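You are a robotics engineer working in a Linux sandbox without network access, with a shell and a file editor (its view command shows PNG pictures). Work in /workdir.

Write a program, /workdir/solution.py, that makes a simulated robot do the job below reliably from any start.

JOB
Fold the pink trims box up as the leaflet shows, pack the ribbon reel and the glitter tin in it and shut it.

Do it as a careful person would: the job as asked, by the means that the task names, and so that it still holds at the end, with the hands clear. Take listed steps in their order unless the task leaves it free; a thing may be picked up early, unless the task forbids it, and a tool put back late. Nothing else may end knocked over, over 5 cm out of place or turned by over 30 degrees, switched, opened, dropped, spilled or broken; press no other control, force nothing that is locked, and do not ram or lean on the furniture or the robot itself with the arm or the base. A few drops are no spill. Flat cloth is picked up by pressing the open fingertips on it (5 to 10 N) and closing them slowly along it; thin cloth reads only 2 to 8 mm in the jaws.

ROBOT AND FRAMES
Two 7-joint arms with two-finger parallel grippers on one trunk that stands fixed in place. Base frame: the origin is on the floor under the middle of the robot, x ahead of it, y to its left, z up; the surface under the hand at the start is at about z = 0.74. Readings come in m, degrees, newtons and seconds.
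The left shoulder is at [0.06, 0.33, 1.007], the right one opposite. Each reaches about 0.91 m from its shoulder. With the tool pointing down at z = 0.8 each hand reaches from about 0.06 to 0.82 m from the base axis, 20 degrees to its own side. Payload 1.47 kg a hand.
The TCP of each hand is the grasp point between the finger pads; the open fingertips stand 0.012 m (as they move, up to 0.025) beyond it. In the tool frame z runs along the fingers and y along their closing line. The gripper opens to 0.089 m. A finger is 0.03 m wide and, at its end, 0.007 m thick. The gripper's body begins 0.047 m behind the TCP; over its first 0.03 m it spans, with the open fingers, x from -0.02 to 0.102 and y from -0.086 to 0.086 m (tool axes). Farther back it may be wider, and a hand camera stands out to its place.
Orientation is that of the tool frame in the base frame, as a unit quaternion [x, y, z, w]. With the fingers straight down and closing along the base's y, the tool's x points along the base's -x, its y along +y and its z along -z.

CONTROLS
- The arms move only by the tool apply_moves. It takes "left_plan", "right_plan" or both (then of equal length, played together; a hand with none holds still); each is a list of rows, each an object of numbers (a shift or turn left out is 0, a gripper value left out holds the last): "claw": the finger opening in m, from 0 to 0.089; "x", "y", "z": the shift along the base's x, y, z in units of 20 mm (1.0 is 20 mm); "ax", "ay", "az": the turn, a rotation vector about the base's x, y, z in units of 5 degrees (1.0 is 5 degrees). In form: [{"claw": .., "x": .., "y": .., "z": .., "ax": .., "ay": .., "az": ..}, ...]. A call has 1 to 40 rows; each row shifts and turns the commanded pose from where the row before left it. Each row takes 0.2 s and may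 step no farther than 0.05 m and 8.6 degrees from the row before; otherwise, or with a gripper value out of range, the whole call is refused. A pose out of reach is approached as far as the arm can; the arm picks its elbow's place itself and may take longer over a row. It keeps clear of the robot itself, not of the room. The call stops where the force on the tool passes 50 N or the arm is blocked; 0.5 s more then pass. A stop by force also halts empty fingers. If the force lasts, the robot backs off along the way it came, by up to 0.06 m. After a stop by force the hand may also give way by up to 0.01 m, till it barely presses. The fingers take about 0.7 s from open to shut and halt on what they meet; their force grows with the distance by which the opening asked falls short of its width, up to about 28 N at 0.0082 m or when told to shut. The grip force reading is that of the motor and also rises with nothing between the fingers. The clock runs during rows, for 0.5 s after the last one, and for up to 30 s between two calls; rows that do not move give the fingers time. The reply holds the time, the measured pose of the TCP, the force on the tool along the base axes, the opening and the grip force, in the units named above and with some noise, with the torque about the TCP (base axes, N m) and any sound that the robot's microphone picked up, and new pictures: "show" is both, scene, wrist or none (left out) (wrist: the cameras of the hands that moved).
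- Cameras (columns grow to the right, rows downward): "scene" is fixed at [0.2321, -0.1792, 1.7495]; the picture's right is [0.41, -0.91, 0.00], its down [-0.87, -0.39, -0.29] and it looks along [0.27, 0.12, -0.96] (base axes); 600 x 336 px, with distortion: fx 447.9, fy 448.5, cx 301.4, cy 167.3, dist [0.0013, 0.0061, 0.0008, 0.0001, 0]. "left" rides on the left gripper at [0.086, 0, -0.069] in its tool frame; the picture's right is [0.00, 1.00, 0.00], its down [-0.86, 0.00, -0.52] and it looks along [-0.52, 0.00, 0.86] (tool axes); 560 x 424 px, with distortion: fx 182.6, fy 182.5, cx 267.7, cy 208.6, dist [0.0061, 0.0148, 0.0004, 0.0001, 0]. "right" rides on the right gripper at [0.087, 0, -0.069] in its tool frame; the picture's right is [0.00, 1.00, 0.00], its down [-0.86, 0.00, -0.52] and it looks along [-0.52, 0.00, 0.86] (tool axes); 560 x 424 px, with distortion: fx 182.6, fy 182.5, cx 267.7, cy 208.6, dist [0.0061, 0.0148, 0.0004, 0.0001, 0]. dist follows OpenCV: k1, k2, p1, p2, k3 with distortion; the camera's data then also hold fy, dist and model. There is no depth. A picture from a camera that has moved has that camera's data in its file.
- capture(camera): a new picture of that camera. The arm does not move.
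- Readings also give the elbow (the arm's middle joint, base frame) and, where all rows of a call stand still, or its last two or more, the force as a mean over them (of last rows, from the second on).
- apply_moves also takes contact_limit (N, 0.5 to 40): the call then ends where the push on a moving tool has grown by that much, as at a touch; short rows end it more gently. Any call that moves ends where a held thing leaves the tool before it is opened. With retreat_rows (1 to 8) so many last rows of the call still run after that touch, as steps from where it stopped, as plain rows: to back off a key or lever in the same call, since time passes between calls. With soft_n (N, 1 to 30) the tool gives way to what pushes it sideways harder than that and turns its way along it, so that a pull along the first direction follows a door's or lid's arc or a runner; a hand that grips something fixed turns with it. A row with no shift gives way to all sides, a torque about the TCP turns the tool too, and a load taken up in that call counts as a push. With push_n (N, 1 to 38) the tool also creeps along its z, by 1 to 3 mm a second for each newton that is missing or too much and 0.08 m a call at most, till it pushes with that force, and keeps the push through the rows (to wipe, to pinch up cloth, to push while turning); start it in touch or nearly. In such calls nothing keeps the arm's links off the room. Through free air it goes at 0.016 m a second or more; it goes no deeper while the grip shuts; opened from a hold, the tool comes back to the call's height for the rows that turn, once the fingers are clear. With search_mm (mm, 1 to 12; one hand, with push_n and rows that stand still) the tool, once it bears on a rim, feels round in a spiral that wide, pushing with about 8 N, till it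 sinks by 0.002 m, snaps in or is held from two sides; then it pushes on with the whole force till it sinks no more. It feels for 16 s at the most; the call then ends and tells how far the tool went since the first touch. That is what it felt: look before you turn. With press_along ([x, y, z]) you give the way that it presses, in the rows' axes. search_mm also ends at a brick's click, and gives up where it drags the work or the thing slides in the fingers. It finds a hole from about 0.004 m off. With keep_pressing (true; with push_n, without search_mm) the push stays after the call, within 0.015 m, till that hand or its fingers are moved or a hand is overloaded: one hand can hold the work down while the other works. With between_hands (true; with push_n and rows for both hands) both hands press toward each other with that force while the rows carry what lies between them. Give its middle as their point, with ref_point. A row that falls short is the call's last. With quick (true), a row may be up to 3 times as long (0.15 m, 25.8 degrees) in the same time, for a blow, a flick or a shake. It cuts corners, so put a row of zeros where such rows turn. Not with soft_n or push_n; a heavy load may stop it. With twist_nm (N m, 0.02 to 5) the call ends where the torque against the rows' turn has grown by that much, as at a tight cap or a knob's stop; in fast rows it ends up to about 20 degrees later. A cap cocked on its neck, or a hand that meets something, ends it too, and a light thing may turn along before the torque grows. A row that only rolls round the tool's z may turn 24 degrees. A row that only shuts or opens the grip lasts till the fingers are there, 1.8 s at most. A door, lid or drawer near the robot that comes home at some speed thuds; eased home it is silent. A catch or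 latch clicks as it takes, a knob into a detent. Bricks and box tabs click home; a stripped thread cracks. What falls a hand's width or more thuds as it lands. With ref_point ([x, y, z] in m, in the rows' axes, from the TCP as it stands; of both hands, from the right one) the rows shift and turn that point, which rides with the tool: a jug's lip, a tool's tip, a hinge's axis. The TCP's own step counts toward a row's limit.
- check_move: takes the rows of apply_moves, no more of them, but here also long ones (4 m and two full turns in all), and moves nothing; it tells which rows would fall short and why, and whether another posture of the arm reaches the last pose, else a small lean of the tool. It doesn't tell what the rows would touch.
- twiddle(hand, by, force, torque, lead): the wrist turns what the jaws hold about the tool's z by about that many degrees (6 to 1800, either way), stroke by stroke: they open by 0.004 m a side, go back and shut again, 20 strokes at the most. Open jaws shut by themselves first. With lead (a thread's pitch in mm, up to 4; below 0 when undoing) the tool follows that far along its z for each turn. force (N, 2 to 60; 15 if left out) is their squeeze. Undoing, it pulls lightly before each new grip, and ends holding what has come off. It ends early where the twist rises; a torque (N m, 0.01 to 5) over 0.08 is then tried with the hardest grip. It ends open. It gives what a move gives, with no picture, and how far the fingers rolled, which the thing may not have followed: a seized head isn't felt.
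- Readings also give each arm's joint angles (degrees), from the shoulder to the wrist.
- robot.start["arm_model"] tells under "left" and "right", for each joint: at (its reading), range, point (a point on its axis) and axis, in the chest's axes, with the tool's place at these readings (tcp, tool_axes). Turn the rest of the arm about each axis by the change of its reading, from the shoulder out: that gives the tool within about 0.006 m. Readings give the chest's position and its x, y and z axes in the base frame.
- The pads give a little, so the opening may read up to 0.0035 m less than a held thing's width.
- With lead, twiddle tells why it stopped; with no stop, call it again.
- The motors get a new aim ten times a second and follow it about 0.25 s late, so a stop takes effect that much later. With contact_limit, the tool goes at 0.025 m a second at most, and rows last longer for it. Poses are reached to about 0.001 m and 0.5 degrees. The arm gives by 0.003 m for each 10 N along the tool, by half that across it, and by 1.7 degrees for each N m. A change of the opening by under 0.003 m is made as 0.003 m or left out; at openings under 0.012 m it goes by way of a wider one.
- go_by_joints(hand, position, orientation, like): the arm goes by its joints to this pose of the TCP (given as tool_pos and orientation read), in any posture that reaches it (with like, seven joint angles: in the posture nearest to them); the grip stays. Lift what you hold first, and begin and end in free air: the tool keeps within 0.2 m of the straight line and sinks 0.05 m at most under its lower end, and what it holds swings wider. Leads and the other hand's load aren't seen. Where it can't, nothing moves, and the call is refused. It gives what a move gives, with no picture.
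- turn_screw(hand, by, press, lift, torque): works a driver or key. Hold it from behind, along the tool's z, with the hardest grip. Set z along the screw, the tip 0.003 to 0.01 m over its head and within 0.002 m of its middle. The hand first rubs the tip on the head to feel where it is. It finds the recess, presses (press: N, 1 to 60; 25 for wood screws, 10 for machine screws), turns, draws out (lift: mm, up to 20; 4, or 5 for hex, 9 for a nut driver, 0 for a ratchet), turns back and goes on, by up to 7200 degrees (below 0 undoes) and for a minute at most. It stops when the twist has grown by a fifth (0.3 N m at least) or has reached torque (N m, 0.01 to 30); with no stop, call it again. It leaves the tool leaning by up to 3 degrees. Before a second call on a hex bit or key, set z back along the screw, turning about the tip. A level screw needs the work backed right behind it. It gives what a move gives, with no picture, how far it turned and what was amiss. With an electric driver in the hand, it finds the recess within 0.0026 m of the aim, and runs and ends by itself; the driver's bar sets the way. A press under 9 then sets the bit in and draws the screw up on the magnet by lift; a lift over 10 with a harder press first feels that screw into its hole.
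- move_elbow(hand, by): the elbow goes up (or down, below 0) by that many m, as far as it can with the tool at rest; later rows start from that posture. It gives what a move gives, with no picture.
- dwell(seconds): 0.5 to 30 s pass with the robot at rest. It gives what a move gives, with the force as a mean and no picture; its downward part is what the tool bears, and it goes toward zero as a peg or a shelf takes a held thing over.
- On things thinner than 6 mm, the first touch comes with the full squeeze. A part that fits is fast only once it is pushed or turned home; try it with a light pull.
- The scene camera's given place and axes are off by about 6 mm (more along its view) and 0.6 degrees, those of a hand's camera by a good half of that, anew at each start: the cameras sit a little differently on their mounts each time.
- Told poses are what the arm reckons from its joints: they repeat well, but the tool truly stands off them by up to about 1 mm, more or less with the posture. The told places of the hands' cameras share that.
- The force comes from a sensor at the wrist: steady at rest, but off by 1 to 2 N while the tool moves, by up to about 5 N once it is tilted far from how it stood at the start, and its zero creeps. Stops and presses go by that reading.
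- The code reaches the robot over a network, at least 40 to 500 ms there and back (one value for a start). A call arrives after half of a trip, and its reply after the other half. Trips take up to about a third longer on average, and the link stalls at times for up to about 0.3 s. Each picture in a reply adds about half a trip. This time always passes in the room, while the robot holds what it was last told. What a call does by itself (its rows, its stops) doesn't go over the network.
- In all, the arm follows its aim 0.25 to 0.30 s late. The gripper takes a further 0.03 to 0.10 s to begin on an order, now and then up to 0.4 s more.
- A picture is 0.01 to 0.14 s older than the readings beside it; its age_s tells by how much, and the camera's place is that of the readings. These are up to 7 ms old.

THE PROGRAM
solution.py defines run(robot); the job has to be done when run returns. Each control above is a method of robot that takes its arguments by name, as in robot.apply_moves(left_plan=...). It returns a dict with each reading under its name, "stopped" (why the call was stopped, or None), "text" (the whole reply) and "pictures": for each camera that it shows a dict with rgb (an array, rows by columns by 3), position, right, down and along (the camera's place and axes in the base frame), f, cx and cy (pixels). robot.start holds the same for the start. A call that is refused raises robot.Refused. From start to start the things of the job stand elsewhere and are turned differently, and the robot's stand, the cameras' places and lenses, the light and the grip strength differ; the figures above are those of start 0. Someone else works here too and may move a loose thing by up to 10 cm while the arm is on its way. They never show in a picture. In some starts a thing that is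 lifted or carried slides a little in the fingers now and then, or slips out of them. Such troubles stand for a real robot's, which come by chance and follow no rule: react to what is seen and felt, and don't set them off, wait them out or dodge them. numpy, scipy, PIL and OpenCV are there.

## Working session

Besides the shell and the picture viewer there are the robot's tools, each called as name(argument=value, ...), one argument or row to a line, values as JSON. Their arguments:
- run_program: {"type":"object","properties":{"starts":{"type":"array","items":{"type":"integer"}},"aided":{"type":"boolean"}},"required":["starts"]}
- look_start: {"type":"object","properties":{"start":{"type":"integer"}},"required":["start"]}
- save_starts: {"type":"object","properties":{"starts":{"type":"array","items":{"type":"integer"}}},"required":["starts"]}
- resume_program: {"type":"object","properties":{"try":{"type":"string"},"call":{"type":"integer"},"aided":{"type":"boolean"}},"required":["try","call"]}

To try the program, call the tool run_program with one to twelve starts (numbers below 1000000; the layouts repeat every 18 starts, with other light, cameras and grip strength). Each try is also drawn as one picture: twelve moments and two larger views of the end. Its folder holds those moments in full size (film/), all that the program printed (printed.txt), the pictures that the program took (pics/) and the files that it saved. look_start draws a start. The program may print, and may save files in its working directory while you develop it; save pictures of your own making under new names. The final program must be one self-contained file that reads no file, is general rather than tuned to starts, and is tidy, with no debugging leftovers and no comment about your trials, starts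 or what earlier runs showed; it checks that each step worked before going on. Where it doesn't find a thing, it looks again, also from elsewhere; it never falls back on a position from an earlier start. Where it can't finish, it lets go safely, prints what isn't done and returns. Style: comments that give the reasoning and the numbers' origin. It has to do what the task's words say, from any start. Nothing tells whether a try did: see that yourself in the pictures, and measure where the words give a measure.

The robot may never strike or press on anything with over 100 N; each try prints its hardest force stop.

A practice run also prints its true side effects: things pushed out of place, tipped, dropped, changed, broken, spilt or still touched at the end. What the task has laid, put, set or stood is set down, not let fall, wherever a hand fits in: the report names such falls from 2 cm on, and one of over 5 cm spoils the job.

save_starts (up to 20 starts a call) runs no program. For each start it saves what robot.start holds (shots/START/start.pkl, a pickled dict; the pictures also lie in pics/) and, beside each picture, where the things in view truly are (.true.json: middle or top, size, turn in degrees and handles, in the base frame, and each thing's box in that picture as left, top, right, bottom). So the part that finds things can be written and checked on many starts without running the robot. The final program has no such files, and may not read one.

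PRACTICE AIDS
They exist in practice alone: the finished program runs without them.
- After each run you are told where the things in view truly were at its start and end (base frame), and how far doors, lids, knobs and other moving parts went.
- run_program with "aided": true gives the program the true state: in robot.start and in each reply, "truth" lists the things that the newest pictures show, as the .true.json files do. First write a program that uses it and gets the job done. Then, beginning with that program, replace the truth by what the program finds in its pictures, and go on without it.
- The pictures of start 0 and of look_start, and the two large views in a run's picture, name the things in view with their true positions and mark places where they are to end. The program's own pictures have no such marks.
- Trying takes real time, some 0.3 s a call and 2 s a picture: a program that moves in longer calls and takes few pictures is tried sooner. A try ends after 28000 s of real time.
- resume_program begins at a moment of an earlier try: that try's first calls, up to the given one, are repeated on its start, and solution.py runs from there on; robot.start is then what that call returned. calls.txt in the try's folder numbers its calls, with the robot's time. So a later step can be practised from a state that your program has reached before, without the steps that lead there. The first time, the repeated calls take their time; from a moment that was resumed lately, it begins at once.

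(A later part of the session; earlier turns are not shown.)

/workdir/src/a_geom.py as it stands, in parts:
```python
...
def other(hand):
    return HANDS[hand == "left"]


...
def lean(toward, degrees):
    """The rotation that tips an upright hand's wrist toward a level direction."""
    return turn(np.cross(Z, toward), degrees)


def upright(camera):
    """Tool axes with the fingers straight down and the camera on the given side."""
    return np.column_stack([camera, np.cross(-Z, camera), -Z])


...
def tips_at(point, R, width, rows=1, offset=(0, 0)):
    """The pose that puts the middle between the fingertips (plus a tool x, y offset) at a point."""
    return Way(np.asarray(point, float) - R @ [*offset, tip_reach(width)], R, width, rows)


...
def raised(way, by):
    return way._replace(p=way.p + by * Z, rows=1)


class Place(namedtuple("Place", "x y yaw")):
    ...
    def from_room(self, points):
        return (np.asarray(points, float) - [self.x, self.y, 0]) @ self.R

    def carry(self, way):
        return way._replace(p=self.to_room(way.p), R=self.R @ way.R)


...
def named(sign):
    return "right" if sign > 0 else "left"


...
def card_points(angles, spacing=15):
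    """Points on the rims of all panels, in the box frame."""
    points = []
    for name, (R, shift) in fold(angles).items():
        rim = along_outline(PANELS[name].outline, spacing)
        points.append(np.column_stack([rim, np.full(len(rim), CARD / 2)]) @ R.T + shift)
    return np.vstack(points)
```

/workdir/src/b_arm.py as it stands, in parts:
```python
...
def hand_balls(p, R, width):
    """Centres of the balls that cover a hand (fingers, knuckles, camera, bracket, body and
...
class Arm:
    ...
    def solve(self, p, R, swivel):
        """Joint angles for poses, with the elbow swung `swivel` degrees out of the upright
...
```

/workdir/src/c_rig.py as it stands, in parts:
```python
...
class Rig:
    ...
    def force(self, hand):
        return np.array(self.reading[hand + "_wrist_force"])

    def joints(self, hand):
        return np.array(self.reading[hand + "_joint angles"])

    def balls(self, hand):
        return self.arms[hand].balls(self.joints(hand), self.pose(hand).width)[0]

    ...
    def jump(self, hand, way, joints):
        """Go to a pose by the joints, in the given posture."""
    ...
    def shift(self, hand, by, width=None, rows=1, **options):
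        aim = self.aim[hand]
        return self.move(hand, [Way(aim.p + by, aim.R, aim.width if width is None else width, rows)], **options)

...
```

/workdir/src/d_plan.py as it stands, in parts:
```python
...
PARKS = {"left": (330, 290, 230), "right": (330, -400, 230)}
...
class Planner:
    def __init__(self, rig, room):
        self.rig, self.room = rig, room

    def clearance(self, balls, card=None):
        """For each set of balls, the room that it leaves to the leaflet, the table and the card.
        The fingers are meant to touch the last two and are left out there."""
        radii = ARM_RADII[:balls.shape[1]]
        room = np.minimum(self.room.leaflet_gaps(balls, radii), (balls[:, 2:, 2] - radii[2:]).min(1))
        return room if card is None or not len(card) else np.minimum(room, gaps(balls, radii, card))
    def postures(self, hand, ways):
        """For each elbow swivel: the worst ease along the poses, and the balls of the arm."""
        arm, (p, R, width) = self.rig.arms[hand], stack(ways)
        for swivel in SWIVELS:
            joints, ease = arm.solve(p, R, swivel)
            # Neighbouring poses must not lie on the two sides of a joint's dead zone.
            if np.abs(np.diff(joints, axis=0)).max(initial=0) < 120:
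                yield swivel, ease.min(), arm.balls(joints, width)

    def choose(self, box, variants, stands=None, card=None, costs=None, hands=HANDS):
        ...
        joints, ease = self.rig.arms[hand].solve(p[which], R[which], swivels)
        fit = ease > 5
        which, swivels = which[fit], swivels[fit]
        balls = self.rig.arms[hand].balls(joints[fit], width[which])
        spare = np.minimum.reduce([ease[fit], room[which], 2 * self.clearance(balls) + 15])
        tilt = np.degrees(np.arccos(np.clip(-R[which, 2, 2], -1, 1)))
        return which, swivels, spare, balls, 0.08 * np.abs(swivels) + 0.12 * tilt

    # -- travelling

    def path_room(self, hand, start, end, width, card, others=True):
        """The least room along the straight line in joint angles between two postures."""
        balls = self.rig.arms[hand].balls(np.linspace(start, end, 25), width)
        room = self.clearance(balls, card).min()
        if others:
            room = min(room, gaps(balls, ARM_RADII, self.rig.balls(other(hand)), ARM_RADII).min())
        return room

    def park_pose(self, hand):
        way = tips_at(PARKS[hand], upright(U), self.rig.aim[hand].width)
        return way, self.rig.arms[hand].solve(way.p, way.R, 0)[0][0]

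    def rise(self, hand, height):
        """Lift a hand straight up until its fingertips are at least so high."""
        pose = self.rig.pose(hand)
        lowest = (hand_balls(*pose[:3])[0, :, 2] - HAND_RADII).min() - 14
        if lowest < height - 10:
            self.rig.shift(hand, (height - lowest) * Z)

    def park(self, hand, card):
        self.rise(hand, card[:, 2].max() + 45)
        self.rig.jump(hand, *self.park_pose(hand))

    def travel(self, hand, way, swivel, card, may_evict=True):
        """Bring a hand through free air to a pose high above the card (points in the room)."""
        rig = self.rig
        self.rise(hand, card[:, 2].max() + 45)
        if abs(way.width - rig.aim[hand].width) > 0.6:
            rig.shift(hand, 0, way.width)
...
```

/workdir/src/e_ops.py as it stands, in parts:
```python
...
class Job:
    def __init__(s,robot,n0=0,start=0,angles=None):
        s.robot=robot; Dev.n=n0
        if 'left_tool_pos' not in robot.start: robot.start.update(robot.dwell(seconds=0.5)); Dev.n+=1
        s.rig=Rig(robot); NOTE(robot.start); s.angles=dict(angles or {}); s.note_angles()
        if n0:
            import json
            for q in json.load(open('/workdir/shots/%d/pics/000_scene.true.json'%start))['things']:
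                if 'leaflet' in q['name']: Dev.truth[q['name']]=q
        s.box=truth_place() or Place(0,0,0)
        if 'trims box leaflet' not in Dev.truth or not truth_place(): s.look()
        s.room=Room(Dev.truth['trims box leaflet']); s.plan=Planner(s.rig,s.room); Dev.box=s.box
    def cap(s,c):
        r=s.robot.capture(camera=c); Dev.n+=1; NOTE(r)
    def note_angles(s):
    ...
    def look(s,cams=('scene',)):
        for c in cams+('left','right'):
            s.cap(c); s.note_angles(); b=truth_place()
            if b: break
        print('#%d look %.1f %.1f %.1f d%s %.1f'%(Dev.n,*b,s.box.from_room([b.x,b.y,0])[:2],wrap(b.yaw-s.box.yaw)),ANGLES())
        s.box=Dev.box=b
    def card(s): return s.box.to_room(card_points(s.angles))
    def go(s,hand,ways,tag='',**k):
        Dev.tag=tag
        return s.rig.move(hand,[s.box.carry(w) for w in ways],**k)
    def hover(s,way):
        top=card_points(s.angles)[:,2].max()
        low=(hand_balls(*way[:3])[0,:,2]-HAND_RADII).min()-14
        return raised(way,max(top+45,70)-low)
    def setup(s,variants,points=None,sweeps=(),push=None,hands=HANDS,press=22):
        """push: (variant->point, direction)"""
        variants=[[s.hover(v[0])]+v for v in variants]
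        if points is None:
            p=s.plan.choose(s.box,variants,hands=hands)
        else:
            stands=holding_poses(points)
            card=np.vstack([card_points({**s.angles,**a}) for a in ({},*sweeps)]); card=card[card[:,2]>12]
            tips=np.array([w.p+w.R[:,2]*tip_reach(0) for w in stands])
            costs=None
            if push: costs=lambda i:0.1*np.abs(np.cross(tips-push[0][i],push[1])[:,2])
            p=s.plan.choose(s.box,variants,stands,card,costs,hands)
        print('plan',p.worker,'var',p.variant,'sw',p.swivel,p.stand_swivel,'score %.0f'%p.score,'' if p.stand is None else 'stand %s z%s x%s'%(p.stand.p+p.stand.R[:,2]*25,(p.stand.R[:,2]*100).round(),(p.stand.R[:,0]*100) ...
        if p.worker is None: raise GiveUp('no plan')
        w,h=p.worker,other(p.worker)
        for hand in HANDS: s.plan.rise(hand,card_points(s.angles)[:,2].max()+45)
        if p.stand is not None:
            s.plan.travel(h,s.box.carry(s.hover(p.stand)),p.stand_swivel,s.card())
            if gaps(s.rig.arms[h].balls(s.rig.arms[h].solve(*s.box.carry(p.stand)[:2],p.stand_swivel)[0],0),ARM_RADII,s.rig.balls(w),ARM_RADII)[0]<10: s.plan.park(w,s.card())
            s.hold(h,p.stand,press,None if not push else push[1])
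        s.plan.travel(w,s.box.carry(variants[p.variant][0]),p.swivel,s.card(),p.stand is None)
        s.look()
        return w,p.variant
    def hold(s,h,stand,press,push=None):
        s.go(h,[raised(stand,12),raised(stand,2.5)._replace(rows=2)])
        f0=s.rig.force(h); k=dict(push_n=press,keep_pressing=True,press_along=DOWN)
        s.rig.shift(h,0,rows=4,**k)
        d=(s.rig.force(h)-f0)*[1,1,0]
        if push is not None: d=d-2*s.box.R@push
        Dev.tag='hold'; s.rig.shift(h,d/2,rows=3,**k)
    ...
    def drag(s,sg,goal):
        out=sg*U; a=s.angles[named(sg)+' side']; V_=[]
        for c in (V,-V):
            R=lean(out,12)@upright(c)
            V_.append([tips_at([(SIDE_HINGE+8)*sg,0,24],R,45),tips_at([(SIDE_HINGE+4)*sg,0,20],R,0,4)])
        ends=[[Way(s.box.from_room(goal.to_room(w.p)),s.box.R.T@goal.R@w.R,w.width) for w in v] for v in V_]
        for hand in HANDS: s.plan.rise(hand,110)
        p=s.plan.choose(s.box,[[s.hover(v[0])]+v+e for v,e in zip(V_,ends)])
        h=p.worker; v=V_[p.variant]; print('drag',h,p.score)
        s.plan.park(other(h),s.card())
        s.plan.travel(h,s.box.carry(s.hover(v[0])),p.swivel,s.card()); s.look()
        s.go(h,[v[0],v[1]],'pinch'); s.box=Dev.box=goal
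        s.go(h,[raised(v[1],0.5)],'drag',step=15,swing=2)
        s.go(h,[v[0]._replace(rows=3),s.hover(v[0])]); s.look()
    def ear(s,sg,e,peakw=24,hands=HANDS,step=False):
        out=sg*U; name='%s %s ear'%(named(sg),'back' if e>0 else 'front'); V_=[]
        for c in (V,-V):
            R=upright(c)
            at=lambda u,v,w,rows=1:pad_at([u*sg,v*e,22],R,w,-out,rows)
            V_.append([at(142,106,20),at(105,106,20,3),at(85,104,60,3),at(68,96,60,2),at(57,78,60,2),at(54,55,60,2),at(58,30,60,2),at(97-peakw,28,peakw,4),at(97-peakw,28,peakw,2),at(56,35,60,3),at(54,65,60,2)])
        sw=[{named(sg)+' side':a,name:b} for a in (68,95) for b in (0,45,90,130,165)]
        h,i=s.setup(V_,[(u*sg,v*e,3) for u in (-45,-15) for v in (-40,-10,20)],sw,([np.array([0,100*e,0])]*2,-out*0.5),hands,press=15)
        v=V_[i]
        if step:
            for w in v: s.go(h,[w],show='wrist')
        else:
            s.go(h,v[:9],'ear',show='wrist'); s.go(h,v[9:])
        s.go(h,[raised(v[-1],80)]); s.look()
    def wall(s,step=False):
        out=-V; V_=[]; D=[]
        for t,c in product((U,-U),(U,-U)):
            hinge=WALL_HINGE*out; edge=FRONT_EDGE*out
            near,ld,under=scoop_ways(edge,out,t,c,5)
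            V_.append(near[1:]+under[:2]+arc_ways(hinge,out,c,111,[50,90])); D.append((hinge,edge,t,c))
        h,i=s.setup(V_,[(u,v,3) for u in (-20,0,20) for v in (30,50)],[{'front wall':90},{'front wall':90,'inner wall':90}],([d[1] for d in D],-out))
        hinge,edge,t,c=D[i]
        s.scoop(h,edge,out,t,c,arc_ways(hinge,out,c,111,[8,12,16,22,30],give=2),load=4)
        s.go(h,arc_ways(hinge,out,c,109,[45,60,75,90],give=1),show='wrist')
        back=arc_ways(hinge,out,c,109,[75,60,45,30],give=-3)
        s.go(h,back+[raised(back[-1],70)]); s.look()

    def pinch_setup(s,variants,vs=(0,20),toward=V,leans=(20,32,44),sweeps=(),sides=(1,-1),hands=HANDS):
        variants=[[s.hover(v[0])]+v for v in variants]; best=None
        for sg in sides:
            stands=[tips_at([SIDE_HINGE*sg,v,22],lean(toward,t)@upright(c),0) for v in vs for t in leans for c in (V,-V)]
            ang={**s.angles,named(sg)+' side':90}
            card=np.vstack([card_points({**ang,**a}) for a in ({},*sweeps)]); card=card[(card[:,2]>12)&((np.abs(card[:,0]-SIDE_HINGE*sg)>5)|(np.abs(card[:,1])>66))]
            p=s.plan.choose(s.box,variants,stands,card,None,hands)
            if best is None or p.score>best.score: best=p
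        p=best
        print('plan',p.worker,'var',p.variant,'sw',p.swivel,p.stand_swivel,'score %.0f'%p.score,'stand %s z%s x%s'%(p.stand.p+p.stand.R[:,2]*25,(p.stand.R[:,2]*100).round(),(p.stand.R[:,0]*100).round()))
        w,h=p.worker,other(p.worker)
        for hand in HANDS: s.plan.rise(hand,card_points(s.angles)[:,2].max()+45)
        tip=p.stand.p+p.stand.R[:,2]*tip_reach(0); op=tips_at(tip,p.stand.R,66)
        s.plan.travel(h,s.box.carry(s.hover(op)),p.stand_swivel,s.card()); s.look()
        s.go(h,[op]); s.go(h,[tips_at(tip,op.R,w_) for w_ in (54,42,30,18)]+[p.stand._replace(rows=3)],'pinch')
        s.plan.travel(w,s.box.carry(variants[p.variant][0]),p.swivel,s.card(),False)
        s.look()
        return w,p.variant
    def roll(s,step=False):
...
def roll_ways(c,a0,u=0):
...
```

resume_program(
  try="038_start0",
  call=131,
  aided=true,
)

```text
start 0: the program ran to its end; ended at 291 s after 21 calls; force stops 0; side effects: trims box inner is still touched; trims box left side is still touched; picture: runs/039_start0/film.png
truly, at the start (base frame, m): pink trims box middle [0.537, -0.191, 0.741], turned 168.0 degrees; ribbon reel middle [0.443, 0.145, 0.755], turned -130.0 degrees; pink trims box inside top [0.536, -0.193, 0.743], turned 168.0 degrees; glitter tin middle [0.512, 0.087, 0.754], turned -130.0 degrees; pink trims box left lid wing middle [0.6, -0.404, 0.741], turned to 0.0 degrees (shut 90.0, open 0.0); pink trims box lid middle [0.496, -0.378, 0.741], turned to 0.0 degrees (shut 90.0, open 0.0); pink trims box back wall middle [0.516, -0.287, 0.741], turned to -0.0 degrees (shut 90.0, open 0.0); pink trims box left back ear middle [0.631, -0.312, 0.741], turned to 0.0 degrees (shut 90.0, open 0.0); pink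 trims box lid flap middle [0.477, -0.465, 0.741], turned to 0.0 degrees (shut 90.0, open 0.0); pink trims box right lid wing middle [0.391, -0.359, 0.741], turned to 0.0 degrees (shut 90.0, open 0.0); pink trims box left side middle [0.652, -0.217, 0.741], turned to -0.0 degrees (shut 90.0, open 0.0); ribbon board middle [0.477, 0.116, 0.743], turned -130.0 degrees; pink trims box right back ear middle [0.4, -0.262, 0.741], turned to 0.0 degrees (shut 90.0, open 0.0); pink trims box right side middle [0.421, -0.166, 0.741], turned to -0.0 degrees (shut 90.0, open 0.0); trims box leaflet middle [0.807, -0.179, 0.873], turned -92.0 degrees; pink trims box right front ear middle [0.442, -0.071, 0.741], turned to -0.0 degrees (shut 90.0, open 0.0)
truly, at the end (base frame, m): pink trims box middle [0.453, -0.207, 0.741], turned -180.0 degrees; ribbon reel middle [0.443, 0.145, 0.755], turned -130.0 degrees; pink trims box inside top [0.453, -0.209, 0.743], turned -180.0 degrees; glitter tin middle [0.512, 0.087, 0.754], turned -130.0 degrees; pink trims box left side middle [0.545, -0.207, 0.768], turned to 89.8 degrees (shut 90.0, open 0.0); pink trims box inner wall middle [0.453, -0.169, 0.794], turned to 10.5 degrees (shut 90.0, open 0.0); pink trims box left back ear middle [0.516, -0.277, 0.768], turned to 85.7 degrees (shut 90.0, open 0.0); pink trims box wall top middle [0.453, -0.14, 0.795], turned to 81.2 degrees (shut 90.0, open 0.0); pink trims box front wall middle [0.453, -0.136, 0.768], turned to 90.6 degrees (shut 90.0, open 0.0); pink trims box right front ear middle [0.378, -0.164, 0.768], turned to 145.8 degrees (shut 90.0, open 0.0); pink trims box right side middle [0.362, -0.208, 0.768], turned to 89.1 degrees (shut 90.0, open 0.0); pink trims box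 right back ear middle [0.391, -0.277, 0.768], turned to 87.5 degrees (shut 90.0, open 0.0); pink trims box back wall middle [0.454, -0.306, 0.741], turned to 0.0 degrees (shut 90.0, open 0.0); pink trims box lid middle [0.455, -0.399, 0.742], turned to -0.0 degrees (shut 90.0, open 0.0); pink trims box right lid wing middle [0.348, -0.403, 0.742], turned to 0.0 degrees (shut 90.0, open 0.0); trims box leaflet middle [0.807, -0.179, 0.873], turned -92.0 degrees
truly, parts that move: pink trims box left lid wing turns from 90 (shut) to 0 (open) degrees: 0 at the start, 0 to 0 on the way, 0 at the end; pink trims box lid turns from 90 (shut) to 0 (open) degrees: 0 at the start, -0.1 to 0 on the way, -0 at the end; pink trims box back wall turns from 90 (shut) to 0 (open) degrees: -0 at the start, -0 to 0.1 on the way, 0 at the end; pink trims box left back ear turns from 90 (shut) to 0 (open) degrees: 0 at the start, 0 to 85.8 on the way, 85.7 at the end; pink trims box lid flap turns from 90 (shut) to 0 (open) degrees: 0 at the start, 0 to 0 on the way, -0 at the end; pink trims box right lid wing turns from 90 (shut) to 0 (open) degrees: 0 at the start, 0 to 0 on the way, 0 at the end; pink trims box left side turns from 90 (shut) to 0 (open) degrees: -0 at the start, -0 to 89.9 on the way, 89.8 at the end; pink trims box right back ear turns from 90 (shut) to 0 (open) degrees: 0 at the start, 0 to 87.8 on the way, 87.5 at the end
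plan left var 0 sw 0 0 score 31 stand [-91.5  19.7  21.5] z[  0. -53. -85.] x[  0.  85. -53.]
#136 look 454.8 -207.2 179.9 d[0.4 0.1] -0.1 FW=40 IW=1 LBE=86 LFE=89 LS=66 RBE=88 RFE=88 RS=64 WT=1
#138 pinch r tip[-91.6  20.3  23. ] e[-0.1  0.4  1.1] F[-0.4  1.5  2.6] w3
#141 look 453.8 -207.0 -180.0 d[ 0.9 -0.1] 0.2 FW=39 IW=1 LBE=86 LFE=89 LS=90 RBE=88 RFE=88 RS=63 WT=1
#143  l tip[  -0.  -112.8   86.9] e[-0.1 -0.3  0.4] F[ 0.1 -0.5 -0.5] w0 FW=73 IW=2 LBE=86 LFE=89 LS=90 RBE=88 RFE=88 RS=63 WT=3
#144  l tip[  0.  -88.3  92.1] e[-0.  -0.5 -0.3] F[ 0.4 -1.4 -1. ] w0 FW=88 IW=3 LBE=86 LFE=90 LS=90 RBE=88 RFE=88 RS=63 WT=4
#145  l tip[ -0.3 -69.8  96. ] e[-0.4 -1.2 -0.7] F[-0.1 -2.6 -0.6] w0 FW=91 IW=10 LBE=86 LFE=92 LS=90 RBE=88 RFE=95 RS=63 WT=12
#146  l tip[ -1.1 -53.7  86.6] e[-1.2 -1.5  1.3] F[ 0.5 -3.2  0.9] w0 FW=91 IW=13 LBE=86 LFE=99 LS=90 RBE=88 RFE=104 RS=63 WT=32
#147  l tip[ -0.6 -29.1  79.2] e[-0.6  0.9  3.2] F[-0.3 -0.5  2.7] w0 FW=91 IW=11 LBE=86 LFE=104 LS=90 RBE=88 RFE=117 RS=67 WT=54
#148  l tip[ -2.  -10.2  64. ] e[-1.9 -0.6  6. ] F[-0.2 -3.2  6.9] w0 FW=91 IW=13 LBE=86 LFE=116 LS=90 RBE=88 RFE=133 RS=76 WT=68
#149  l tip[-1.8 -8.3 56. ] e[-1.6  2.  10. ] F[ 0.2 -1.3 10.6] w0 FW=91 IW=13 LBE=86 LFE=117 LS=90 RBE=88 RFE=145 RS=86 WT=76
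#150  l tip[-2.  -8.2 53.2] e[-1.7  5.4 17.6] F[ 1.2 -0.1 19.7] w0 FW=91 IW=13 LBE=86 LFE=114 LS=90 RBE=88 RFE=150 RS=92 WT=80
#151  l tip[-1.8 -8.6 52.7] e[-1.4 10.7 26.4] F[ 2.   4.3 27.6] w0 FW=91 IW=13 LBE=86 LFE=109 LS=90 RBE=88 RFE=150 RS=92 WT=80
#152  l tip[ -2.2 -10.   54.1] e[-1.6 17.2 35.4] F[ 0.1 -1.2  2.6] w0 FW=91 IW=10 LBE=86 LFE=94 LS=90 RBE=88 RFE=146 RS=89 WT=81 :: stops so far: 1 stopped in row 2 (left hand): the arm was blocked; the commanded pose is now the measured one
```

```bash
cd /workdir
python3 - <<'E'
s=open('src/e_ops.py').read()
a=s.index('    def ear(s'); b=s.index('    def wall(s')
s=s[:a]+'''    def ear(s,sg,e,hands=HANDS,step=False):
        out=sg*U; name='%s %s ear'%(named(sg),'back' if e>0 else 'front'); V_=[]
        path=[(150,112),(110,112),(82,110),(64,98),(60,84)]+([(50,60),(52,38),(64,24),(74,22)] if e>0 else [])
        for c in (V,-V):
            V_.append([tips_at([u*sg,v*e,30],upright(c),0,2) for u,v in path])
        sw=[{named(sg)+' side':a,name:b} for a in (68,95) for b in ((0,45,90,130,165) if e>0 else (0,45,90))]
        h,i=s.setup(V_,[(u*sg,v*e,3) for u in (-45,-15) for v in (-40,-10,20)],sw,([np.array([0,100*e,0])]*2,-out*0.5),hands,press=15)
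        v=V_[i]
        if step:
            for w in v: s.go(h,[w],show='wrist')
        else:
            s.go(h,v,'ear',show='wrist')
        back=v[-2:3:-1] if e>0 else [v[3],v[2]]
        s.go(h,back+[raised(back[-1],80)]); s.look()
'''+s[b:]
open('src/e_ops.py','w').write(s)
E
cat > solution.py <<'E'
import sys,os; sys.path.insert(0,'/workdir/src')
from e_ops import *
def run(robot):
    j=Job(robot,51); j.ear(-1,-1,step=True); j.ear(-1,1,step=True); j.ear(1,-1); j.ear(1,1); j.wall(); j.roll()
E
```

```text
(no output)
```

resume_program(
  try="032_start0",
  call=51,
  aided=true,
)

```text
start 0: the program crashed; ended at 98 s after 4 calls; force stops 0; side effects: none; picture: runs/040_start0/film.png
truly, at the start (base frame, m): pink trims box middle [0.537, -0.191, 0.741], turned 168.0 degrees; ribbon reel middle [0.443, 0.145, 0.755], turned -130.0 degrees; pink trims box inside top [0.536, -0.193, 0.743], turned 168.0 degrees; glitter tin middle [0.512, 0.087, 0.754], turned -130.0 degrees; pink trims box left lid wing middle [0.6, -0.404, 0.741], turned to 0.0 degrees (shut 90.0, open 0.0); pink trims box lid middle [0.496, -0.378, 0.741], turned to 0.0 degrees (shut 90.0, open 0.0); pink trims box back wall middle [0.516, -0.287, 0.741], turned to -0.0 degrees (shut 90.0, open 0.0); pink trims box left back ear middle [0.631, -0.312, 0.741], turned to 0.0 degrees (shut 90.0, open 0.0); pink trims box lid flap middle [0.477, -0.465, 0.741], turned to 0.0 degrees (shut 90.0, open 0.0); pink trims box right lid wing middle [0.391, -0.359, 0.741], turned to 0.0 degrees (shut 90.0, open 0.0); pink trims box left side middle [0.652, -0.217, 0.741], turned to -0.0 degrees (shut 90.0, open 0.0); ribbon board middle [0.477, 0.116, 0.743], turned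 -130.0 degrees; pink trims box right back ear middle [0.4, -0.262, 0.741], turned to 0.0 degrees (shut 90.0, open 0.0); pink trims box right side middle [0.421, -0.166, 0.741], turned to -0.0 degrees (shut 90.0, open 0.0); trims box leaflet middle [0.807, -0.179, 0.873], turned -92.0 degrees; pink trims box right front ear middle [0.442, -0.071, 0.741], turned to -0.0 degrees (shut 90.0, open 0.0)
truly, at the end (base frame, m): pink trims box middle [0.451, -0.203, 0.741], turned -179.0 degrees; ribbon reel middle [0.443, 0.145, 0.755], turned -130.0 degrees; pink trims box inside top [0.451, -0.204, 0.743], turned -179.0 degrees; glitter tin middle [0.512, 0.087, 0.754], turned -130.0 degrees; pink trims box left side middle [0.554, -0.201, 0.766], turned to 65.3 degrees (shut 90.0, open 0.0); pink trims box right side middle [0.348, -0.204, 0.765], turned to 64.0 degrees (shut 90.0, open 0.0); pink trims box left front ear middle [0.552, -0.104, 0.766], turned to 0.1 degrees (shut 90.0, open 0.0); pink trims box right back ear middle [0.349, -0.301, 0.765], turned to 0.1 degrees (shut 90.0, open 0.0); pink trims box left back ear middle [0.555, -0.299, 0.766], turned to 0.1 degrees (shut 90.0, open 0.0); pink trims box back wall middle [0.452, -0.301, 0.741], turned to 0.0 degrees (shut 90.0, open 0.0); pink trims box right front ear middle [0.347, -0.106, 0.765], turned to -0.0 degrees (shut 90.0, open 0.0); pink trims box front wall middle [0.45, -0.104, 0.742], turned to 0.0 degrees (shut 90.0, open 0.0); pink trims box wall top middle [0.449, -0.074, 0.742], turned to -0.0 degrees (shut 90.0, open 0.0); pink trims box inner wall middle [0.449, -0.045, 0.742], turned to -0.0 degrees (shut 90.0, open 0.0); pink trims box lid middle [0.453, -0.394, 0.742], turned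 to 0.0 degrees (shut 90.0, open 0.0); pink trims box right lid wing middle [0.346, -0.398, 0.742], turned to 0.0 degrees (shut 90.0, open 0.0)
truly, parts that move: pink trims box left lid wing turns from 90 (shut) to 0 (open) degrees: 0 at the start, 0 to 0 on the way, 0 at the end; pink trims box lid turns from 90 (shut) to 0 (open) degrees: 0 at the start, -0.1 to 0 on the way, 0 at the end; pink trims box back wall turns from 90 (shut) to 0 (open) degrees: -0 at the start, -0 to 0.1 on the way, 0 at the end; pink trims box left back ear turns from 90 (shut) to 0 (open) degrees: 0 at the start, 0 to 0.1 on the way, 0.1 at the end; pink trims box lid flap turns from 90 (shut) to 0 (open) degrees: 0 at the start, 0 to 0 on the way, 0 at the end; pink trims box right lid wing turns from 90 (shut) to 0 (open) degrees: 0 at the start, 0 to 0 on the way, 0 at the end; pink trims box left side turns from 90 (shut) to 0 (open) degrees: -0 at the start, -0 to 65.3 on the way, 65.3 at the end; pink trims box right back ear turns from 90 (shut) to 0 (open) degrees: 0 at the start, 0 to 0.1 on the way, 0.1 at the end
plan left var 1 sw 0 0 score 29 stand [ 41.6 -35.1   6.4] z[ 17. -30. -94.] x[ 52.  84. -17.]
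Traceback (most recent call last):
  File "solution.py", line 4, in run
    j=Job(robot,51); j.ear(-1,-1,step=True); j.ear(-1,1,step=True); j.ear(1,-1); j.ear(1,1); j.wall(); j.roll()
                     ~~~~~^^^^^^^^^^^^^^^^^
  File "/workdir/src/e_ops.py", line 151, in ear
    h,i=s.setup(V_,[(u*sg,v*e,3) for u in (-45,-15) for v in (-40,-10,20)],sw,([np.array([0,100*e,0])]*2,-out*0.5),hands,press=15)
        ~~~~~~~^^^^^^^^^^^^^^^^^^^^^^^^^^^^^^^^^^^^^^^^^^^^^^^^^^^^^^^^^^^^^^^^^^^^^^^^^^^^^^^^^^^^^^^^^^^^^^^^^^^^^^^^^^^^^^^^^^^
  File "/workdir/src/e_ops.py", line 93, in setup
    s.plan.travel(h,s.box.carry(s.hover(p.stand)),p.stand_swivel,s.card())
    ~~~~~~~~~~~~~^^^^^^^^^^^^^^^^^^^^^^^^^^^^^^^^^^^^^^^^^^^^^^^^^^^^^^^^^
  File "/workdir/src/d_plan.py", line 132, in travel
    self.park(other(hand), card)
    ~~~~~~~~~^^^^^^^^^^^^^^^^^^^
  File "/workdir/src/d_plan.py", line 118, in park
    self.rig.jump(hand, *self.park_pose(hand))
    ~~~~~~~~~~~~~^^^^^^^^^^^^^^^^^^^^^^^^^^^^^
  File "/workdir/src/c_rig.py", line 71, in jump
    self.reading = self.robot.go_by_joints(
                   ~~~~~~~~~~~~~~~~~~~~~~~^
Refused: it found no way there; nothing moved
```

```bash
cd /workdir; python3 - <<'E'
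s=open('src/d_plan.py').read()
a=s.index('    # -- travelling')
s=s[:a]+'''    # -- travelling

    def rise(self, hand, height):
        """Lift a hand straight up until its fingertips are at least so high."""
        pose = self.rig.pose(hand)
        lowest = (hand_balls(*pose[:3])[0, :, 2] - HAND_RADII).min() - 14
        if lowest < height - 10:
            self.rig.shift(hand, (height - lowest) * Z)

    def withdraw(self, height, keep=()):
        """Send the hands back to their waiting places, the last to come going first."""
        for hand in [hand for hand in self.out[::-1] if hand not in keep]:
            self.rise(hand, height)
            self.rig.jump(hand, self.parks[hand][0], self.parks[hand][1])
            self.out.remove(hand)

    def enter(self, hand, way, swivel):
        """Bring a hand from its waiting place to a pose high above the card."""
        if abs(way.width - self.rig.aim[hand].width) > 0.6:
            self.rig.shift(hand, 0, way.width)
        self.rig.jump(hand, way, self.rig.arms[hand].solve(way.p, way.R, swivel)[0][0])
        self.out.append(hand)
'''
s=s.replace('''        self.rig, self.room = rig, room
''','''        self.rig, self.room = rig, room
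        self.out = list(HANDS)
        self.parks = {}
        for hand in HANDS:
            way = tips_at(PARKS[hand], upright(U), OPEN)
            self.parks[hand] = way, rig.arms[hand].solve(way.p, way.R, 0)[0][0]
''').replace('''                yield swivel, ease.min(), arm.balls(joints, width)
''','''                entry = np.linspace(self.parks[hand][1], joints[0], 8)[2:-1]
                yield swivel, ease.min(), arm.balls(np.vstack([entry, joints]), np.pad(width, (5, 0), "edge"))
''')
open('src/d_plan.py','w').write(s)
s=open('src/e_ops.py').read()
a=s.index("        for hand in HANDS: s.plan.rise(hand,card_points(s.angles)[:,2].max()+45)\n        if p.stand is not None:"); b=s.index("        s.look()\n        return w,p.variant\n    def hold")
s=s[:a]+'''        s.clear()
        if p.stand is not None:
            s.plan.enter(h,s.box.carry(s.hover(p.stand)),p.stand_swivel)
            s.hold(h,p.stand,press,None if not push else push[1])
        s.plan.enter(w,s.box.carry(variants[p.variant][0]),p.swivel)
'''+s[b:]
s=s.replace("        for hand in HANDS: s.plan.rise(hand,110)\n","").replace('''        s.plan.park(other(h),s.card())
        s.plan.travel(h,s.box.carry(s.hover(v[0])),p.swivel,s.card()); s.look()''','''        s.clear(); s.plan.enter(h,s.box.carry(s.hover(v[0])),p.swivel); s.look()''')
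s=s.replace("        for hand in HANDS: s.plan.rise(hand,card_points(s.angles)[:,2].max()+45)\n","        s.clear()\n")
s=s.replace("s.plan.travel(h,s.box.carry(s.hover(op)),p.stand_swivel,s.card())","s.plan.enter(h,s.box.carry(s.hover(op)),p.stand_swivel)")
s=s.replace("s.plan.travel(w,s.box.carry(variants[p.variant][0]),p.swivel,s.card(),False)","s.plan.enter(w,s.box.carry(variants[p.variant][0]),p.swivel)")
s=s.replace("    def card(s):","    def clear(s,keep=()): s.plan.withdraw(card_points(s.angles)[:,2].max()+45,keep)\n    def card(s):")
s=s.replace("start=0,angles=None):","start=0,angles=None,out=None):").replace("Dev.box=s.box\n    def cap","Dev.box=s.box\n        if out is not None: s.plan.out=list(out)\n    def cap")
open('src/e_ops.py','w').write(s)
E
grep -n travel src/*.py; sed -i 's/Job(robot,51)/Job(robot,51,out=("left","right"))/' solution.py
```

```text
src/d_plan.py:101:    # -- travelling
```

resume_program(
  try="032_start0",
  call=51,
  aided=true,
)

```text
start 0: the program ran to its end; ended at 325 s after 107 calls; force stops 1, the hardest at 50 N; side effects: trims box left side is still touched; picture: runs/041_start0/film.png
truly, at the start (base frame, m): pink trims box middle [0.537, -0.191, 0.741], turned 168.0 degrees; ribbon reel middle [0.443, 0.145, 0.755], turned -130.0 degrees; pink trims box inside top [0.536, -0.193, 0.743], turned 168.0 degrees; glitter tin middle [0.512, 0.087, 0.754], turned -130.0 degrees; pink trims box left lid wing middle [0.6, -0.404, 0.741], turned to 0.0 degrees (shut 90.0, open 0.0); pink trims box lid middle [0.496, -0.378, 0.741], turned to 0.0 degrees (shut 90.0, open 0.0); pink trims box back wall middle [0.516, -0.287, 0.741], turned to -0.0 degrees (shut 90.0, open 0.0); pink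 trims box left back ear middle [0.631, -0.312, 0.741], turned to 0.0 degrees (shut 90.0, open 0.0); pink trims box lid flap middle [0.477, -0.465, 0.741], turned to 0.0 degrees (shut 90.0, open 0.0); pink trims box right lid wing middle [0.391, -0.359, 0.741], turned to 0.0 degrees (shut 90.0, open 0.0); pink trims box left side middle [0.652, -0.217, 0.741], turned to -0.0 degrees (shut 90.0, open 0.0); ribbon board middle [0.477, 0.116, 0.743], turned -130.0 degrees; pink trims box right back ear middle [0.4, -0.262, 0.741], turned to 0.0 degrees (shut 90.0, open 0.0); pink trims box right side middle [0.421, -0.166, 0.741], turned to -0.0 degrees (shut 90.0, open 0.0); trims box leaflet middle [0.807, -0.179, 0.873], turned -92.0 degrees; pink trims box right front ear middle [0.442, -0.071, 0.741], turned to -0.0 degrees (shut 90.0, open 0.0)
truly, at the end (base frame, m): pink trims box middle [0.452, -0.214, 0.742], turned -179.0 degrees; ribbon reel middle [0.443, 0.145, 0.755], turned -130.0 degrees; pink trims box inside top [0.452, -0.215, 0.743], turned -179.0 degrees; glitter tin middle [0.512, 0.087, 0.754], turned -130.0 degrees; pink trims box left side middle [0.543, -0.212, 0.768], turned to 89.3 degrees (shut 90.0, open 0.0); pink trims box left back ear middle [0.515, -0.283, 0.768], turned to 85.2 degrees (shut 90.0, open 0.0); pink trims box left front ear middle [0.52, -0.125, 0.768], turned to 49.7 degrees (shut 90.0, open 0.0); pink trims box back wall middle [0.453, -0.312, 0.742], turned to 0.0 degrees (shut 90.0, open 0.0); pink trims box front wall middle [0.45, -0.116, 0.743], turned to 4.0 degrees (shut 90.0, open 0.0); pink trims box right front ear middle [0.358, -0.127, 0.775], turned to 45.3 degrees (shut 90.0, open 0.0); pink trims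 box wall top middle [0.449, -0.086, 0.746], turned to 0.9 degrees (shut 90.0, open 0.0); pink trims box right side middle [0.343, -0.216, 0.762], turned to 50.8 degrees (shut 90.0, open 0.0); pink trims box right back ear middle [0.367, -0.289, 0.78], turned to 79.8 degrees (shut 90.0, open 0.0); pink trims box inner wall middle [0.449, -0.057, 0.749], turned to 1.0 degrees (shut 90.0, open 0.0); pink trims box lid middle [0.455, -0.405, 0.742], turned to -0.0 degrees (shut 90.0, open 0.0); trims box leaflet middle [0.807, -0.179, 0.873], turned -92.0 degrees
truly, parts that move: pink trims box left lid wing turns from 90 (shut) to 0 (open) degrees: 0 at the start, 0 to 0.1 on the way, 0.1 at the end; pink trims box lid turns from 90 (shut) to 0 (open) degrees: 0 at the start, -0.1 to 0 on the way, -0 at the end; pink trims box back wall turns from 90 (shut) to 0 (open) degrees: -0 at the start, -0 to 0.1 on the way, 0 at the end; pink trims box left back ear turns from 90 (shut) to 0 (open) degrees: 0 at the start, 0 to 154.3 on the way, 85.2 at the end; pink trims box lid flap turns from 90 (shut) to 0 (open) degrees: 0 at the start, 0 to 0 on the way, -0 at the end; pink trims box right lid wing turns from 90 (shut) to 0 (open) degrees: 0 at the start, 0 to 0 on the way, 0 at the end; pink trims box left side turns from 90 (shut) to 0 (open) degrees: -0 at the start, -0 to 91 on the way, 89.3 at the end; pink trims box right back ear turns from 90 (shut) to 0 (open) degrees: 0 at the start, 0 to 154.5 on the way, 79.8 at the end
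0.7 -0.7] w0 FW=4 IW=1 LBE=85 LFE=50 LS=89 RBE=80 RFE=45 RS=51 :: stops so far: 1, the hardest at 50 N
#144  l tip[ -0.1 -51.2  84.5] e[-0.1  0.8 -0.8] F[-0.3  0.6 -0.5] w0 FW=4 IW=1 LBE=85 LFE=50 LS=89 RBE=80 RFE=45 RS=51 :: stops so far: 1, the hardest at 50 N
#145  l tip[ -0.4 -29.6  75.2] e[-0.3  0.4 -0.8] F[-0.4  0.5 -0.4] w0 FW=4 IW=1 LBE=85 LFE=50 LS=89 RBE=80 RFE=45 RS=51 :: stops so far: 1, the hardest at 50 N
#146  l tip[-0.8 -9.3 58.1] e[-0.7  0.2  0.1] F[-0.1  0.6 -0.4] w0 FW=4 IW=1 LBE=85 LFE=50 LS=89 RBE=80 RFE=45 RS=51 :: stops so far: 1, the hardest at 50 N
#147  l tip[ -0.2 -10.2  45.6] e[-0.1  0.  -0.6] F[-0.5  0.5 -0.7] w0 FW=4 IW=1 LBE=85 LFE=50 LS=89 RBE=80 RFE=45 RS=51 :: stops so far: 1, the hardest at 50 N
#148  l tip[ -0.8 -13.4  34.3] e[-0.8  0.3 -1.3] F[-0.2  0.4 -0.6] w0 FW=4 IW=1 LBE=85 LFE=50 LS=89 RBE=80 RFE=45 RS=51 :: stops so far: 1, the hardest at 50 N
#149  l tip[  0.2 -19.1  25.9] e[ 0.3  0.7 -0.4] F[-0.2  0.4 -0.6] w0 FW=4 IW=1 LBE=85 LFE=50 LS=89 RBE=80 RFE=45 RS=51 :: stops so far: 1, the hardest at 50 N
#150  l tip[ -0.2 -27.5  18.4] e[-0.2  0.4 -0.4] F[-0.2  0.2 -0.7] w0 FW=4 IW=1 LBE=85 LFE=50 LS=89 RBE=80 RFE=45 RS=51 :: stops so far: 1, the hardest at 50 N
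#151  l tip[ -0.  -37.3  13. ] e[ 0.   0.2 -0.9] F[-0.4  0.2 -1.2] w0 FW=4 IW=1 LBE=85 LFE=50 LS=89 RBE=80 RFE=45 RS=51 :: stops so far: 1, the hardest at 50 N
#152  l tip[ -0.5 -43.8  12.1] e[-0.5  0.5 -0.4] F[-0.4  0.4 -0.7] w0 FW=4 IW=1 LBE=85 LFE=50 LS=89 RBE=80 RFE=45 RS=51 :: stops so far: 1, the hardest at 50 N
#153  l tip[ -0.1 -47.2  11.6] e[-0.1  0.7 -0.7] F[-0.6  0.4 -0.9] w0 FW=4 IW=1 LBE=85 LFE=50 LS=89 RBE=80 RFE=45 RS=51 :: stops so far: 1, the hardest at 50 N
#154  l tip[ -0.2 -49.6  12.1] e[-0.1  0.3 -0.2] F[-0.5  0.6 -0.9] w0 FW=4 IW=1 LBE=85 LFE=50 LS=89 RBE=80 RFE=45 RS=51 :: stops so far: 1, the hardest at 50 N
#155  l tip[ -0.5 -51.5  11.5] e[-0.4  0.4 -0.8] F[-0.3  0.4 -1. ] w0 FW=4 IW=1 LBE=85 LFE=50 LS=89 RBE=80 RFE=45 RS=51 :: stops so far: 1, the hardest at 50 N
#156  l tip[ -0.2 -53.5  11.7] e[-0.3  0.4 -0.6] F[-0.3  0.6 -0.9] w0 FW=4 IW=1 LBE=85 LFE=50 LS=89 RBE=80 RFE=45 RS=51 :: stops so far: 1, the hardest at 50 N
#157  l tip[ -0.2 -38.2  12.5] e[-0.1  0.7  0.2] F[-0.4  1.1 -0.2] w0 FW=4 IW=1 LBE=85 LFE=50 LS=89 RBE=80 RFE=45 RS=51 :: stops so far: 1, the hardest at 50 N
#158  l tip[ -0.3 -38.8  89.8] e[-0.3  0.1 -2.5] F[-0.5  0.4 -0.6] w0 FW=4 IW=1 LBE=85 LFE=50 LS=89 RBE=80 RFE=45 RS=51 :: stops so far: 1, the hardest at 50 N
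```

```bash
cd /workdir; head -52 runs/041_start0/printed.txt | cut -c1-230
```

```text
plan left var 1 sw 0 0 score 29 stand [ 41.6 -35.1   6.4] z[ 17. -30. -94.] x[ 52.  84. -17.]
#59 hold r tip[ 41.1 -34.8   5.7] e[-2.2 -0.5  0.1] F[ 2.8 -0.3 14.4] w0
#61 look 451.1 -202.3 -179.3 d[ 0.5 -1.1] 0.0 LS=65 RS=64
#62  l tip[-149.8 -112.1   30.3] e[0.1 0.  0.4] F[-0.7  0.5  0.4] w0 LS=65 RS=64
#63  l tip[-110.2 -111.6   30. ] e[-0.3  0.4  0.1] F[-1.1 -0.3 -0.2] w0 LFE=9 LS=80 RS=64
#64  l tip[ -82.3 -110.    30.5] e[-0.4  0.   0.6] F[-1.6  0.1 -0.1] w0 LFE=36 LS=91 RS=64
#65  l tip[-64.3 -97.5  29.8] e[-0.3  0.5 -0.1] F[-1.6 -0.3  0.1] w0 LFE=71 LS=90 RS=64
#66  l tip[-59.9 -83.9  30.3] e[0.  0.2 0.4] F[-0.5 -0.6  0.1] w0 LFE=93 LS=80 RS=64
#68 look 451.2 -202.3 -179.4 d[-0.1  0. ] -0.1 LFE=47 LS=65 RS=64
plan right var 0 sw 0 0 score 27 stand [59.8 -5.4  6.4] z[ 17.  30. -94.] x[98. -3. 17.]
#75 hold l tip[58.7 -4.3  4.9] e[-1.5  2.3  0. ] F[-0.2  1.1 11.7] w0
#77 look 452.3 -204.2 -179.3 d[-1.1  1.9] 0.0 LFE=47 LS=65 RS=64
#78  r tip[-149.5  111.6   30.2] e[ 0.5 -0.4  0.2] F[0.  0.2 0.2] w0 LFE=47 LS=65 RS=64
#79  r tip[-110.2  112.1   30.7] e[-0.1  0.1  0.7] F[-0.6 -0.4  0. ] w0 LBE=9 LFE=47 LS=80 RS=64
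#80  r tip[-82.3 109.9  30.4] e[-0.2 -0.1  0.4] F[-1.  -0.1 -0.2] w0 LBE=36 LFE=47 LS=91 RS=64
#81  r tip[-63.6  98.   29.9] e[ 0.5 -0.  -0.1] F[-0.7  0.6  0.1] w0 LBE=70 LFE=47 LS=88 RS=64
#82  r tip[-59.8  84.3  30.2] e[0.2 0.3 0.2] F[-0.3  0.9  0.4] w0 LBE=91 LFE=47 LS=79 RS=64
#83  r tip[-49.7  59.7  30. ] e[ 0.4 -0.4  0. ] F[0.3 0.4 0.4] w0 LBE=120 LFE=47 LS=70 RS=64
#84  r tip[-51.6  38.4  29.9] e[ 0.5  0.4 -0.1] F[ 1.  -0.9  1. ] w0 LBE=134 LFE=47 LS=64 RS=64
#85  r tip[-64.5  23.8  30. ] e[-0.4 -0.2  0. ] F[0.3 0.3 0. ] w0 LBE=149 LFE=47 LS=57 RS=64
#86  r tip[-74.1  21.9  30.3] e[-0.   0.   0.3] F[ 0.8 -0.2  0.5] w0 LBE=154 LFE=47 LS=53 RS=64
#88 look 452.3 -204.2 -179.3 d[0. 0.] 0.0 LBE=85 LFE=47 LS=50 RS=64
plan left var 0 sw 0 0 score 29 stand [-48.4 -35.1   6.4] z[ 17. -30. -94.] x[ 52.  84. -17.]
#95 hold r tip[-49.6 -35.    5.6] e[-3.  -0.3  0.2] F[-0.5 -0.4 12.2] w0
#97 look 452.4 -203.3 -179.3 d[-0.1 -0.9] 0.0 LBE=85 LFE=47 LS=51 RS=64
#98 ear l tip[ 58.9 -84.3  30. ] e[-1.1 -0.4  0.1] F[ 0.1 -0.1 -0.1] w0 LBE=85 LFE=47 LS=51 RFE=92 RS=79
#100 look 452.4 -203.3 -179.3 d[0. 0.] 0.0 LBE=85 LFE=47 LS=51 RFE=46 RS=64
plan right var 0 sw 0 0 score 12 stand [-48.4  35.1   6.4] z[ 17.  30. -94.] x[-52.  84.  17.]
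#107 hold l tip[-50.4  35.8   5.4] e[-1.7  2.   0. ] F[-0.2 -0.7 13.3] w0
#109 look 452.9 -205.2 -179.3 d[-0.4  1.9] -0.0 LBE=85 LFE=46 LS=51 RFE=45 RS=64
#110 ear r tip[73.7 22.3 30.1] e[-0.3  0.2  0. ] F[-0.8 -0.2  0. ] w0 LBE=85 LFE=46 LS=51 RBE=154 RFE=45 RS=52
#112 look 452.9 -205.2 -179.3 d[0. 0.] 0.0 LBE=85 LFE=46 LS=51 RBE=81 RFE=45 RS=50
plan left var 3 sw -35 0 score 30 stand [-0.  35.7  7.5] z[ -0. -34. -94.] x[  0.  94. -34.]
#119 hold r tip[-0.5 36.4  7.6] e[-4.2  0.9  0. ] F[ 1.   1.2 18.5] w0
#122 look 453.6 -205.2 -179.4 d[-0.8  0. ] -0.0 LBE=85 LFE=46 LS=51 RBE=81 RFE=45 RS=50
#124 load l tip[  -3.6 -141.     8.5] e[ 0.1 -4.1 -0.1] F[ 1.8 -4.6  2.1] w89
#125 scoop l tip[  -0.1 -124.6   65.3] e[-0.1 -2.2 -0.9] F[ 0.2 -2.9 -0.5] w89 FW=19 IW=10 LBE=85 LFE=46 LS=51 RBE=81 RFE=45 RS=50 WT=11
#126  l tip[  0.  -32.4 120. ] e[ 0.1 -0.7 -0.2] F[ 0.3 -1.4 -1.1] w89 FW=83 IW=8 LBE=85 LFE=85 LS=50 RBE=81 RFE=85 RS=49 WT=9
#128 look 453.7 -205.4 -179.5 d[-0.1  0.2] -0.2 FW=38 IW=1 LBE=85 LFE=50 LS=52 RBE=81 RFE=49 RS=51 WT=1
plan left var 0 sw 0 0 score 31 stand [-91.5  19.7  21.5] z[  0. -53. -85.] x[  0.  85. -53.]
#134 look 452.7 -205.2 -179.4 d[ 1.  -0.3] 0.1 FW=38 IW=1 LBE=85 LFE=49 LS=52 RBE=81 RFE=49 RS=51 WT=1
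#136 pinch r tip[-91.3  20.5  24.6] e[-0.   0.6  2.8] F[2.5 0.2 6.7] w3
#139 look 451.6 -214.0 -178.8 d[1.1 8.8] 0.6 FW=4 IW=1 LBE=85 LFE=50 LS=89 RBE=80 RFE=45 RS=51
#140  l tip[  -0.6 -201.8    5.1] e[ -0.8 -65.6 -71.7] F[ 0.3 -0.2  1.7] w0 :: stops so far: 1, the hardest at 50 N stopped in row 5 (left hand): the force on the tool passed its limit at 50 N (the readings are from after the stop
#141  l tip[  -0.6 -112.2   86.1] e[-0.6  0.3 -0.4] F[-0.1  0.6 -0.9] w0 FW=4 IW=1 LBE=85 LFE=50 LS=89 RBE=80 RFE=45 RS=51 :: stops so far: 1, the hardest at 50 N
#142  l tip[ -0.2 -87.2  92.3] e[-0.2  0.5 -0.1] F[-0.3  0.5 -0.8] w0 FW=4 IW=1 LBE=85 LFE=50 LS=89 RBE=80 RFE=45 RS=51 :: stops so far: 1, the hardest at 50 N
#143  l tip[ -0.1 -67.6  96.8] e[-0.1  0.8  0.1] F[-0.1  0.7 -0.7] w0 FW=4 IW=1 LBE=85 LFE=50 LS=89 RBE=80 RFE=45 RS=51 :: stops so far: 1, the hardest at 50 N
#144  l tip[ -0.1 -51.2  84.5] e[-0.1  0.8 -0.8] F[-0.3  0.6 -0.5] w0 FW=4 IW=1 LBE=85 LFE=50 LS=89 RBE=80 RFE=45 RS=51 :: stops so far: 1, the hardest at 50 N
#145  l tip[ -0.4 -29.6  75.2] e[-0.3  0.4 -0.8] F[-0.4  0.5 -0.4] w0 FW=4 IW=1 LBE=85 LFE=50 LS=89 RBE=80 RFE=45 RS=51 :: stops so far: 1, the hardest at 50 N
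#146  l tip[-0.8 -9.3 58.1] e[-0.7  0.2  0.1] F[-0.1  0.6 -0.4] w0 FW=4 IW=1 LBE=85 LFE=50 LS=89 RBE=80 RFE=45 RS=51 :: stops so far: 1, the hardest at 50 N
#147  l tip[ -0.2 -10.2  45.6] e[-0.1  0.  -0.6] F[-0.5  0.5 -0.7] w0 FW=4 IW=1 LBE=85 LFE=50 LS=89 RBE=80 RFE=45 RS=51 :: stops so far: 1, the hardest at 50 N
#148  l tip[ -0.8 -13.4  34.3] e[-0.8  0.3 -1.3] F[-0.2  0.4 -0.6] w0 FW=4 IW=1 LBE=85 LFE=50 LS=89 RBE=80 RFE=45 RS=51 :: stops so far: 1, the hardest at 50 N
```

```bash
cd /workdir
cat > solution.py <<'E'
import sys,os; sys.path.insert(0,'/workdir/src')
from e_ops import *
def run(robot):
    j=Job(robot,148); h='right'; w='left'
    R=lean(V,32)@upright(V)
    at=lambda u,v,z,wd,rows=1: tips_at([u,v,z],R,wd,rows)
    j.go(h,[at(-91.5,20,22,w_) for w_ in (15,30,45,60)]+[at(-91.5,20,22,60,2)],'open'); j.go(w,[j.rig.aim[w]._replace(p=j.box.from_room(j.rig.aim[w].p),R=j.box.R.T@j.rig.aim[w].R)],show='wrist')
    j.go(h,[at(-91.5,30,90,60),at(-91.5,90,100,66),at(91.5,90,100,66),at(91.5,30,90,66),at(91.5,20,22,66,3)],'over',show='wrist')
    j.go(h,[at(91.5,20,22,w_) for w_ in (54,42,30,18)]+[at(91.5,20,22,0,3)],'pinch',show='wrist')
    j.look()
    W=roll_ways(V,40)
    for x in W[8:]:
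        if not j.go(w,[x],show='wrist',contact_limit=10): return
        if np.linalg.norm(j.rig.force(w))>18: break
    j.go(w,[x._replace(p=x.p+15*V,rows=3)],show='wrist'); j.go(w,[x._replace(p=x.p+15*V+80*Z)],show='both')
E
```

```text
(no output)
```

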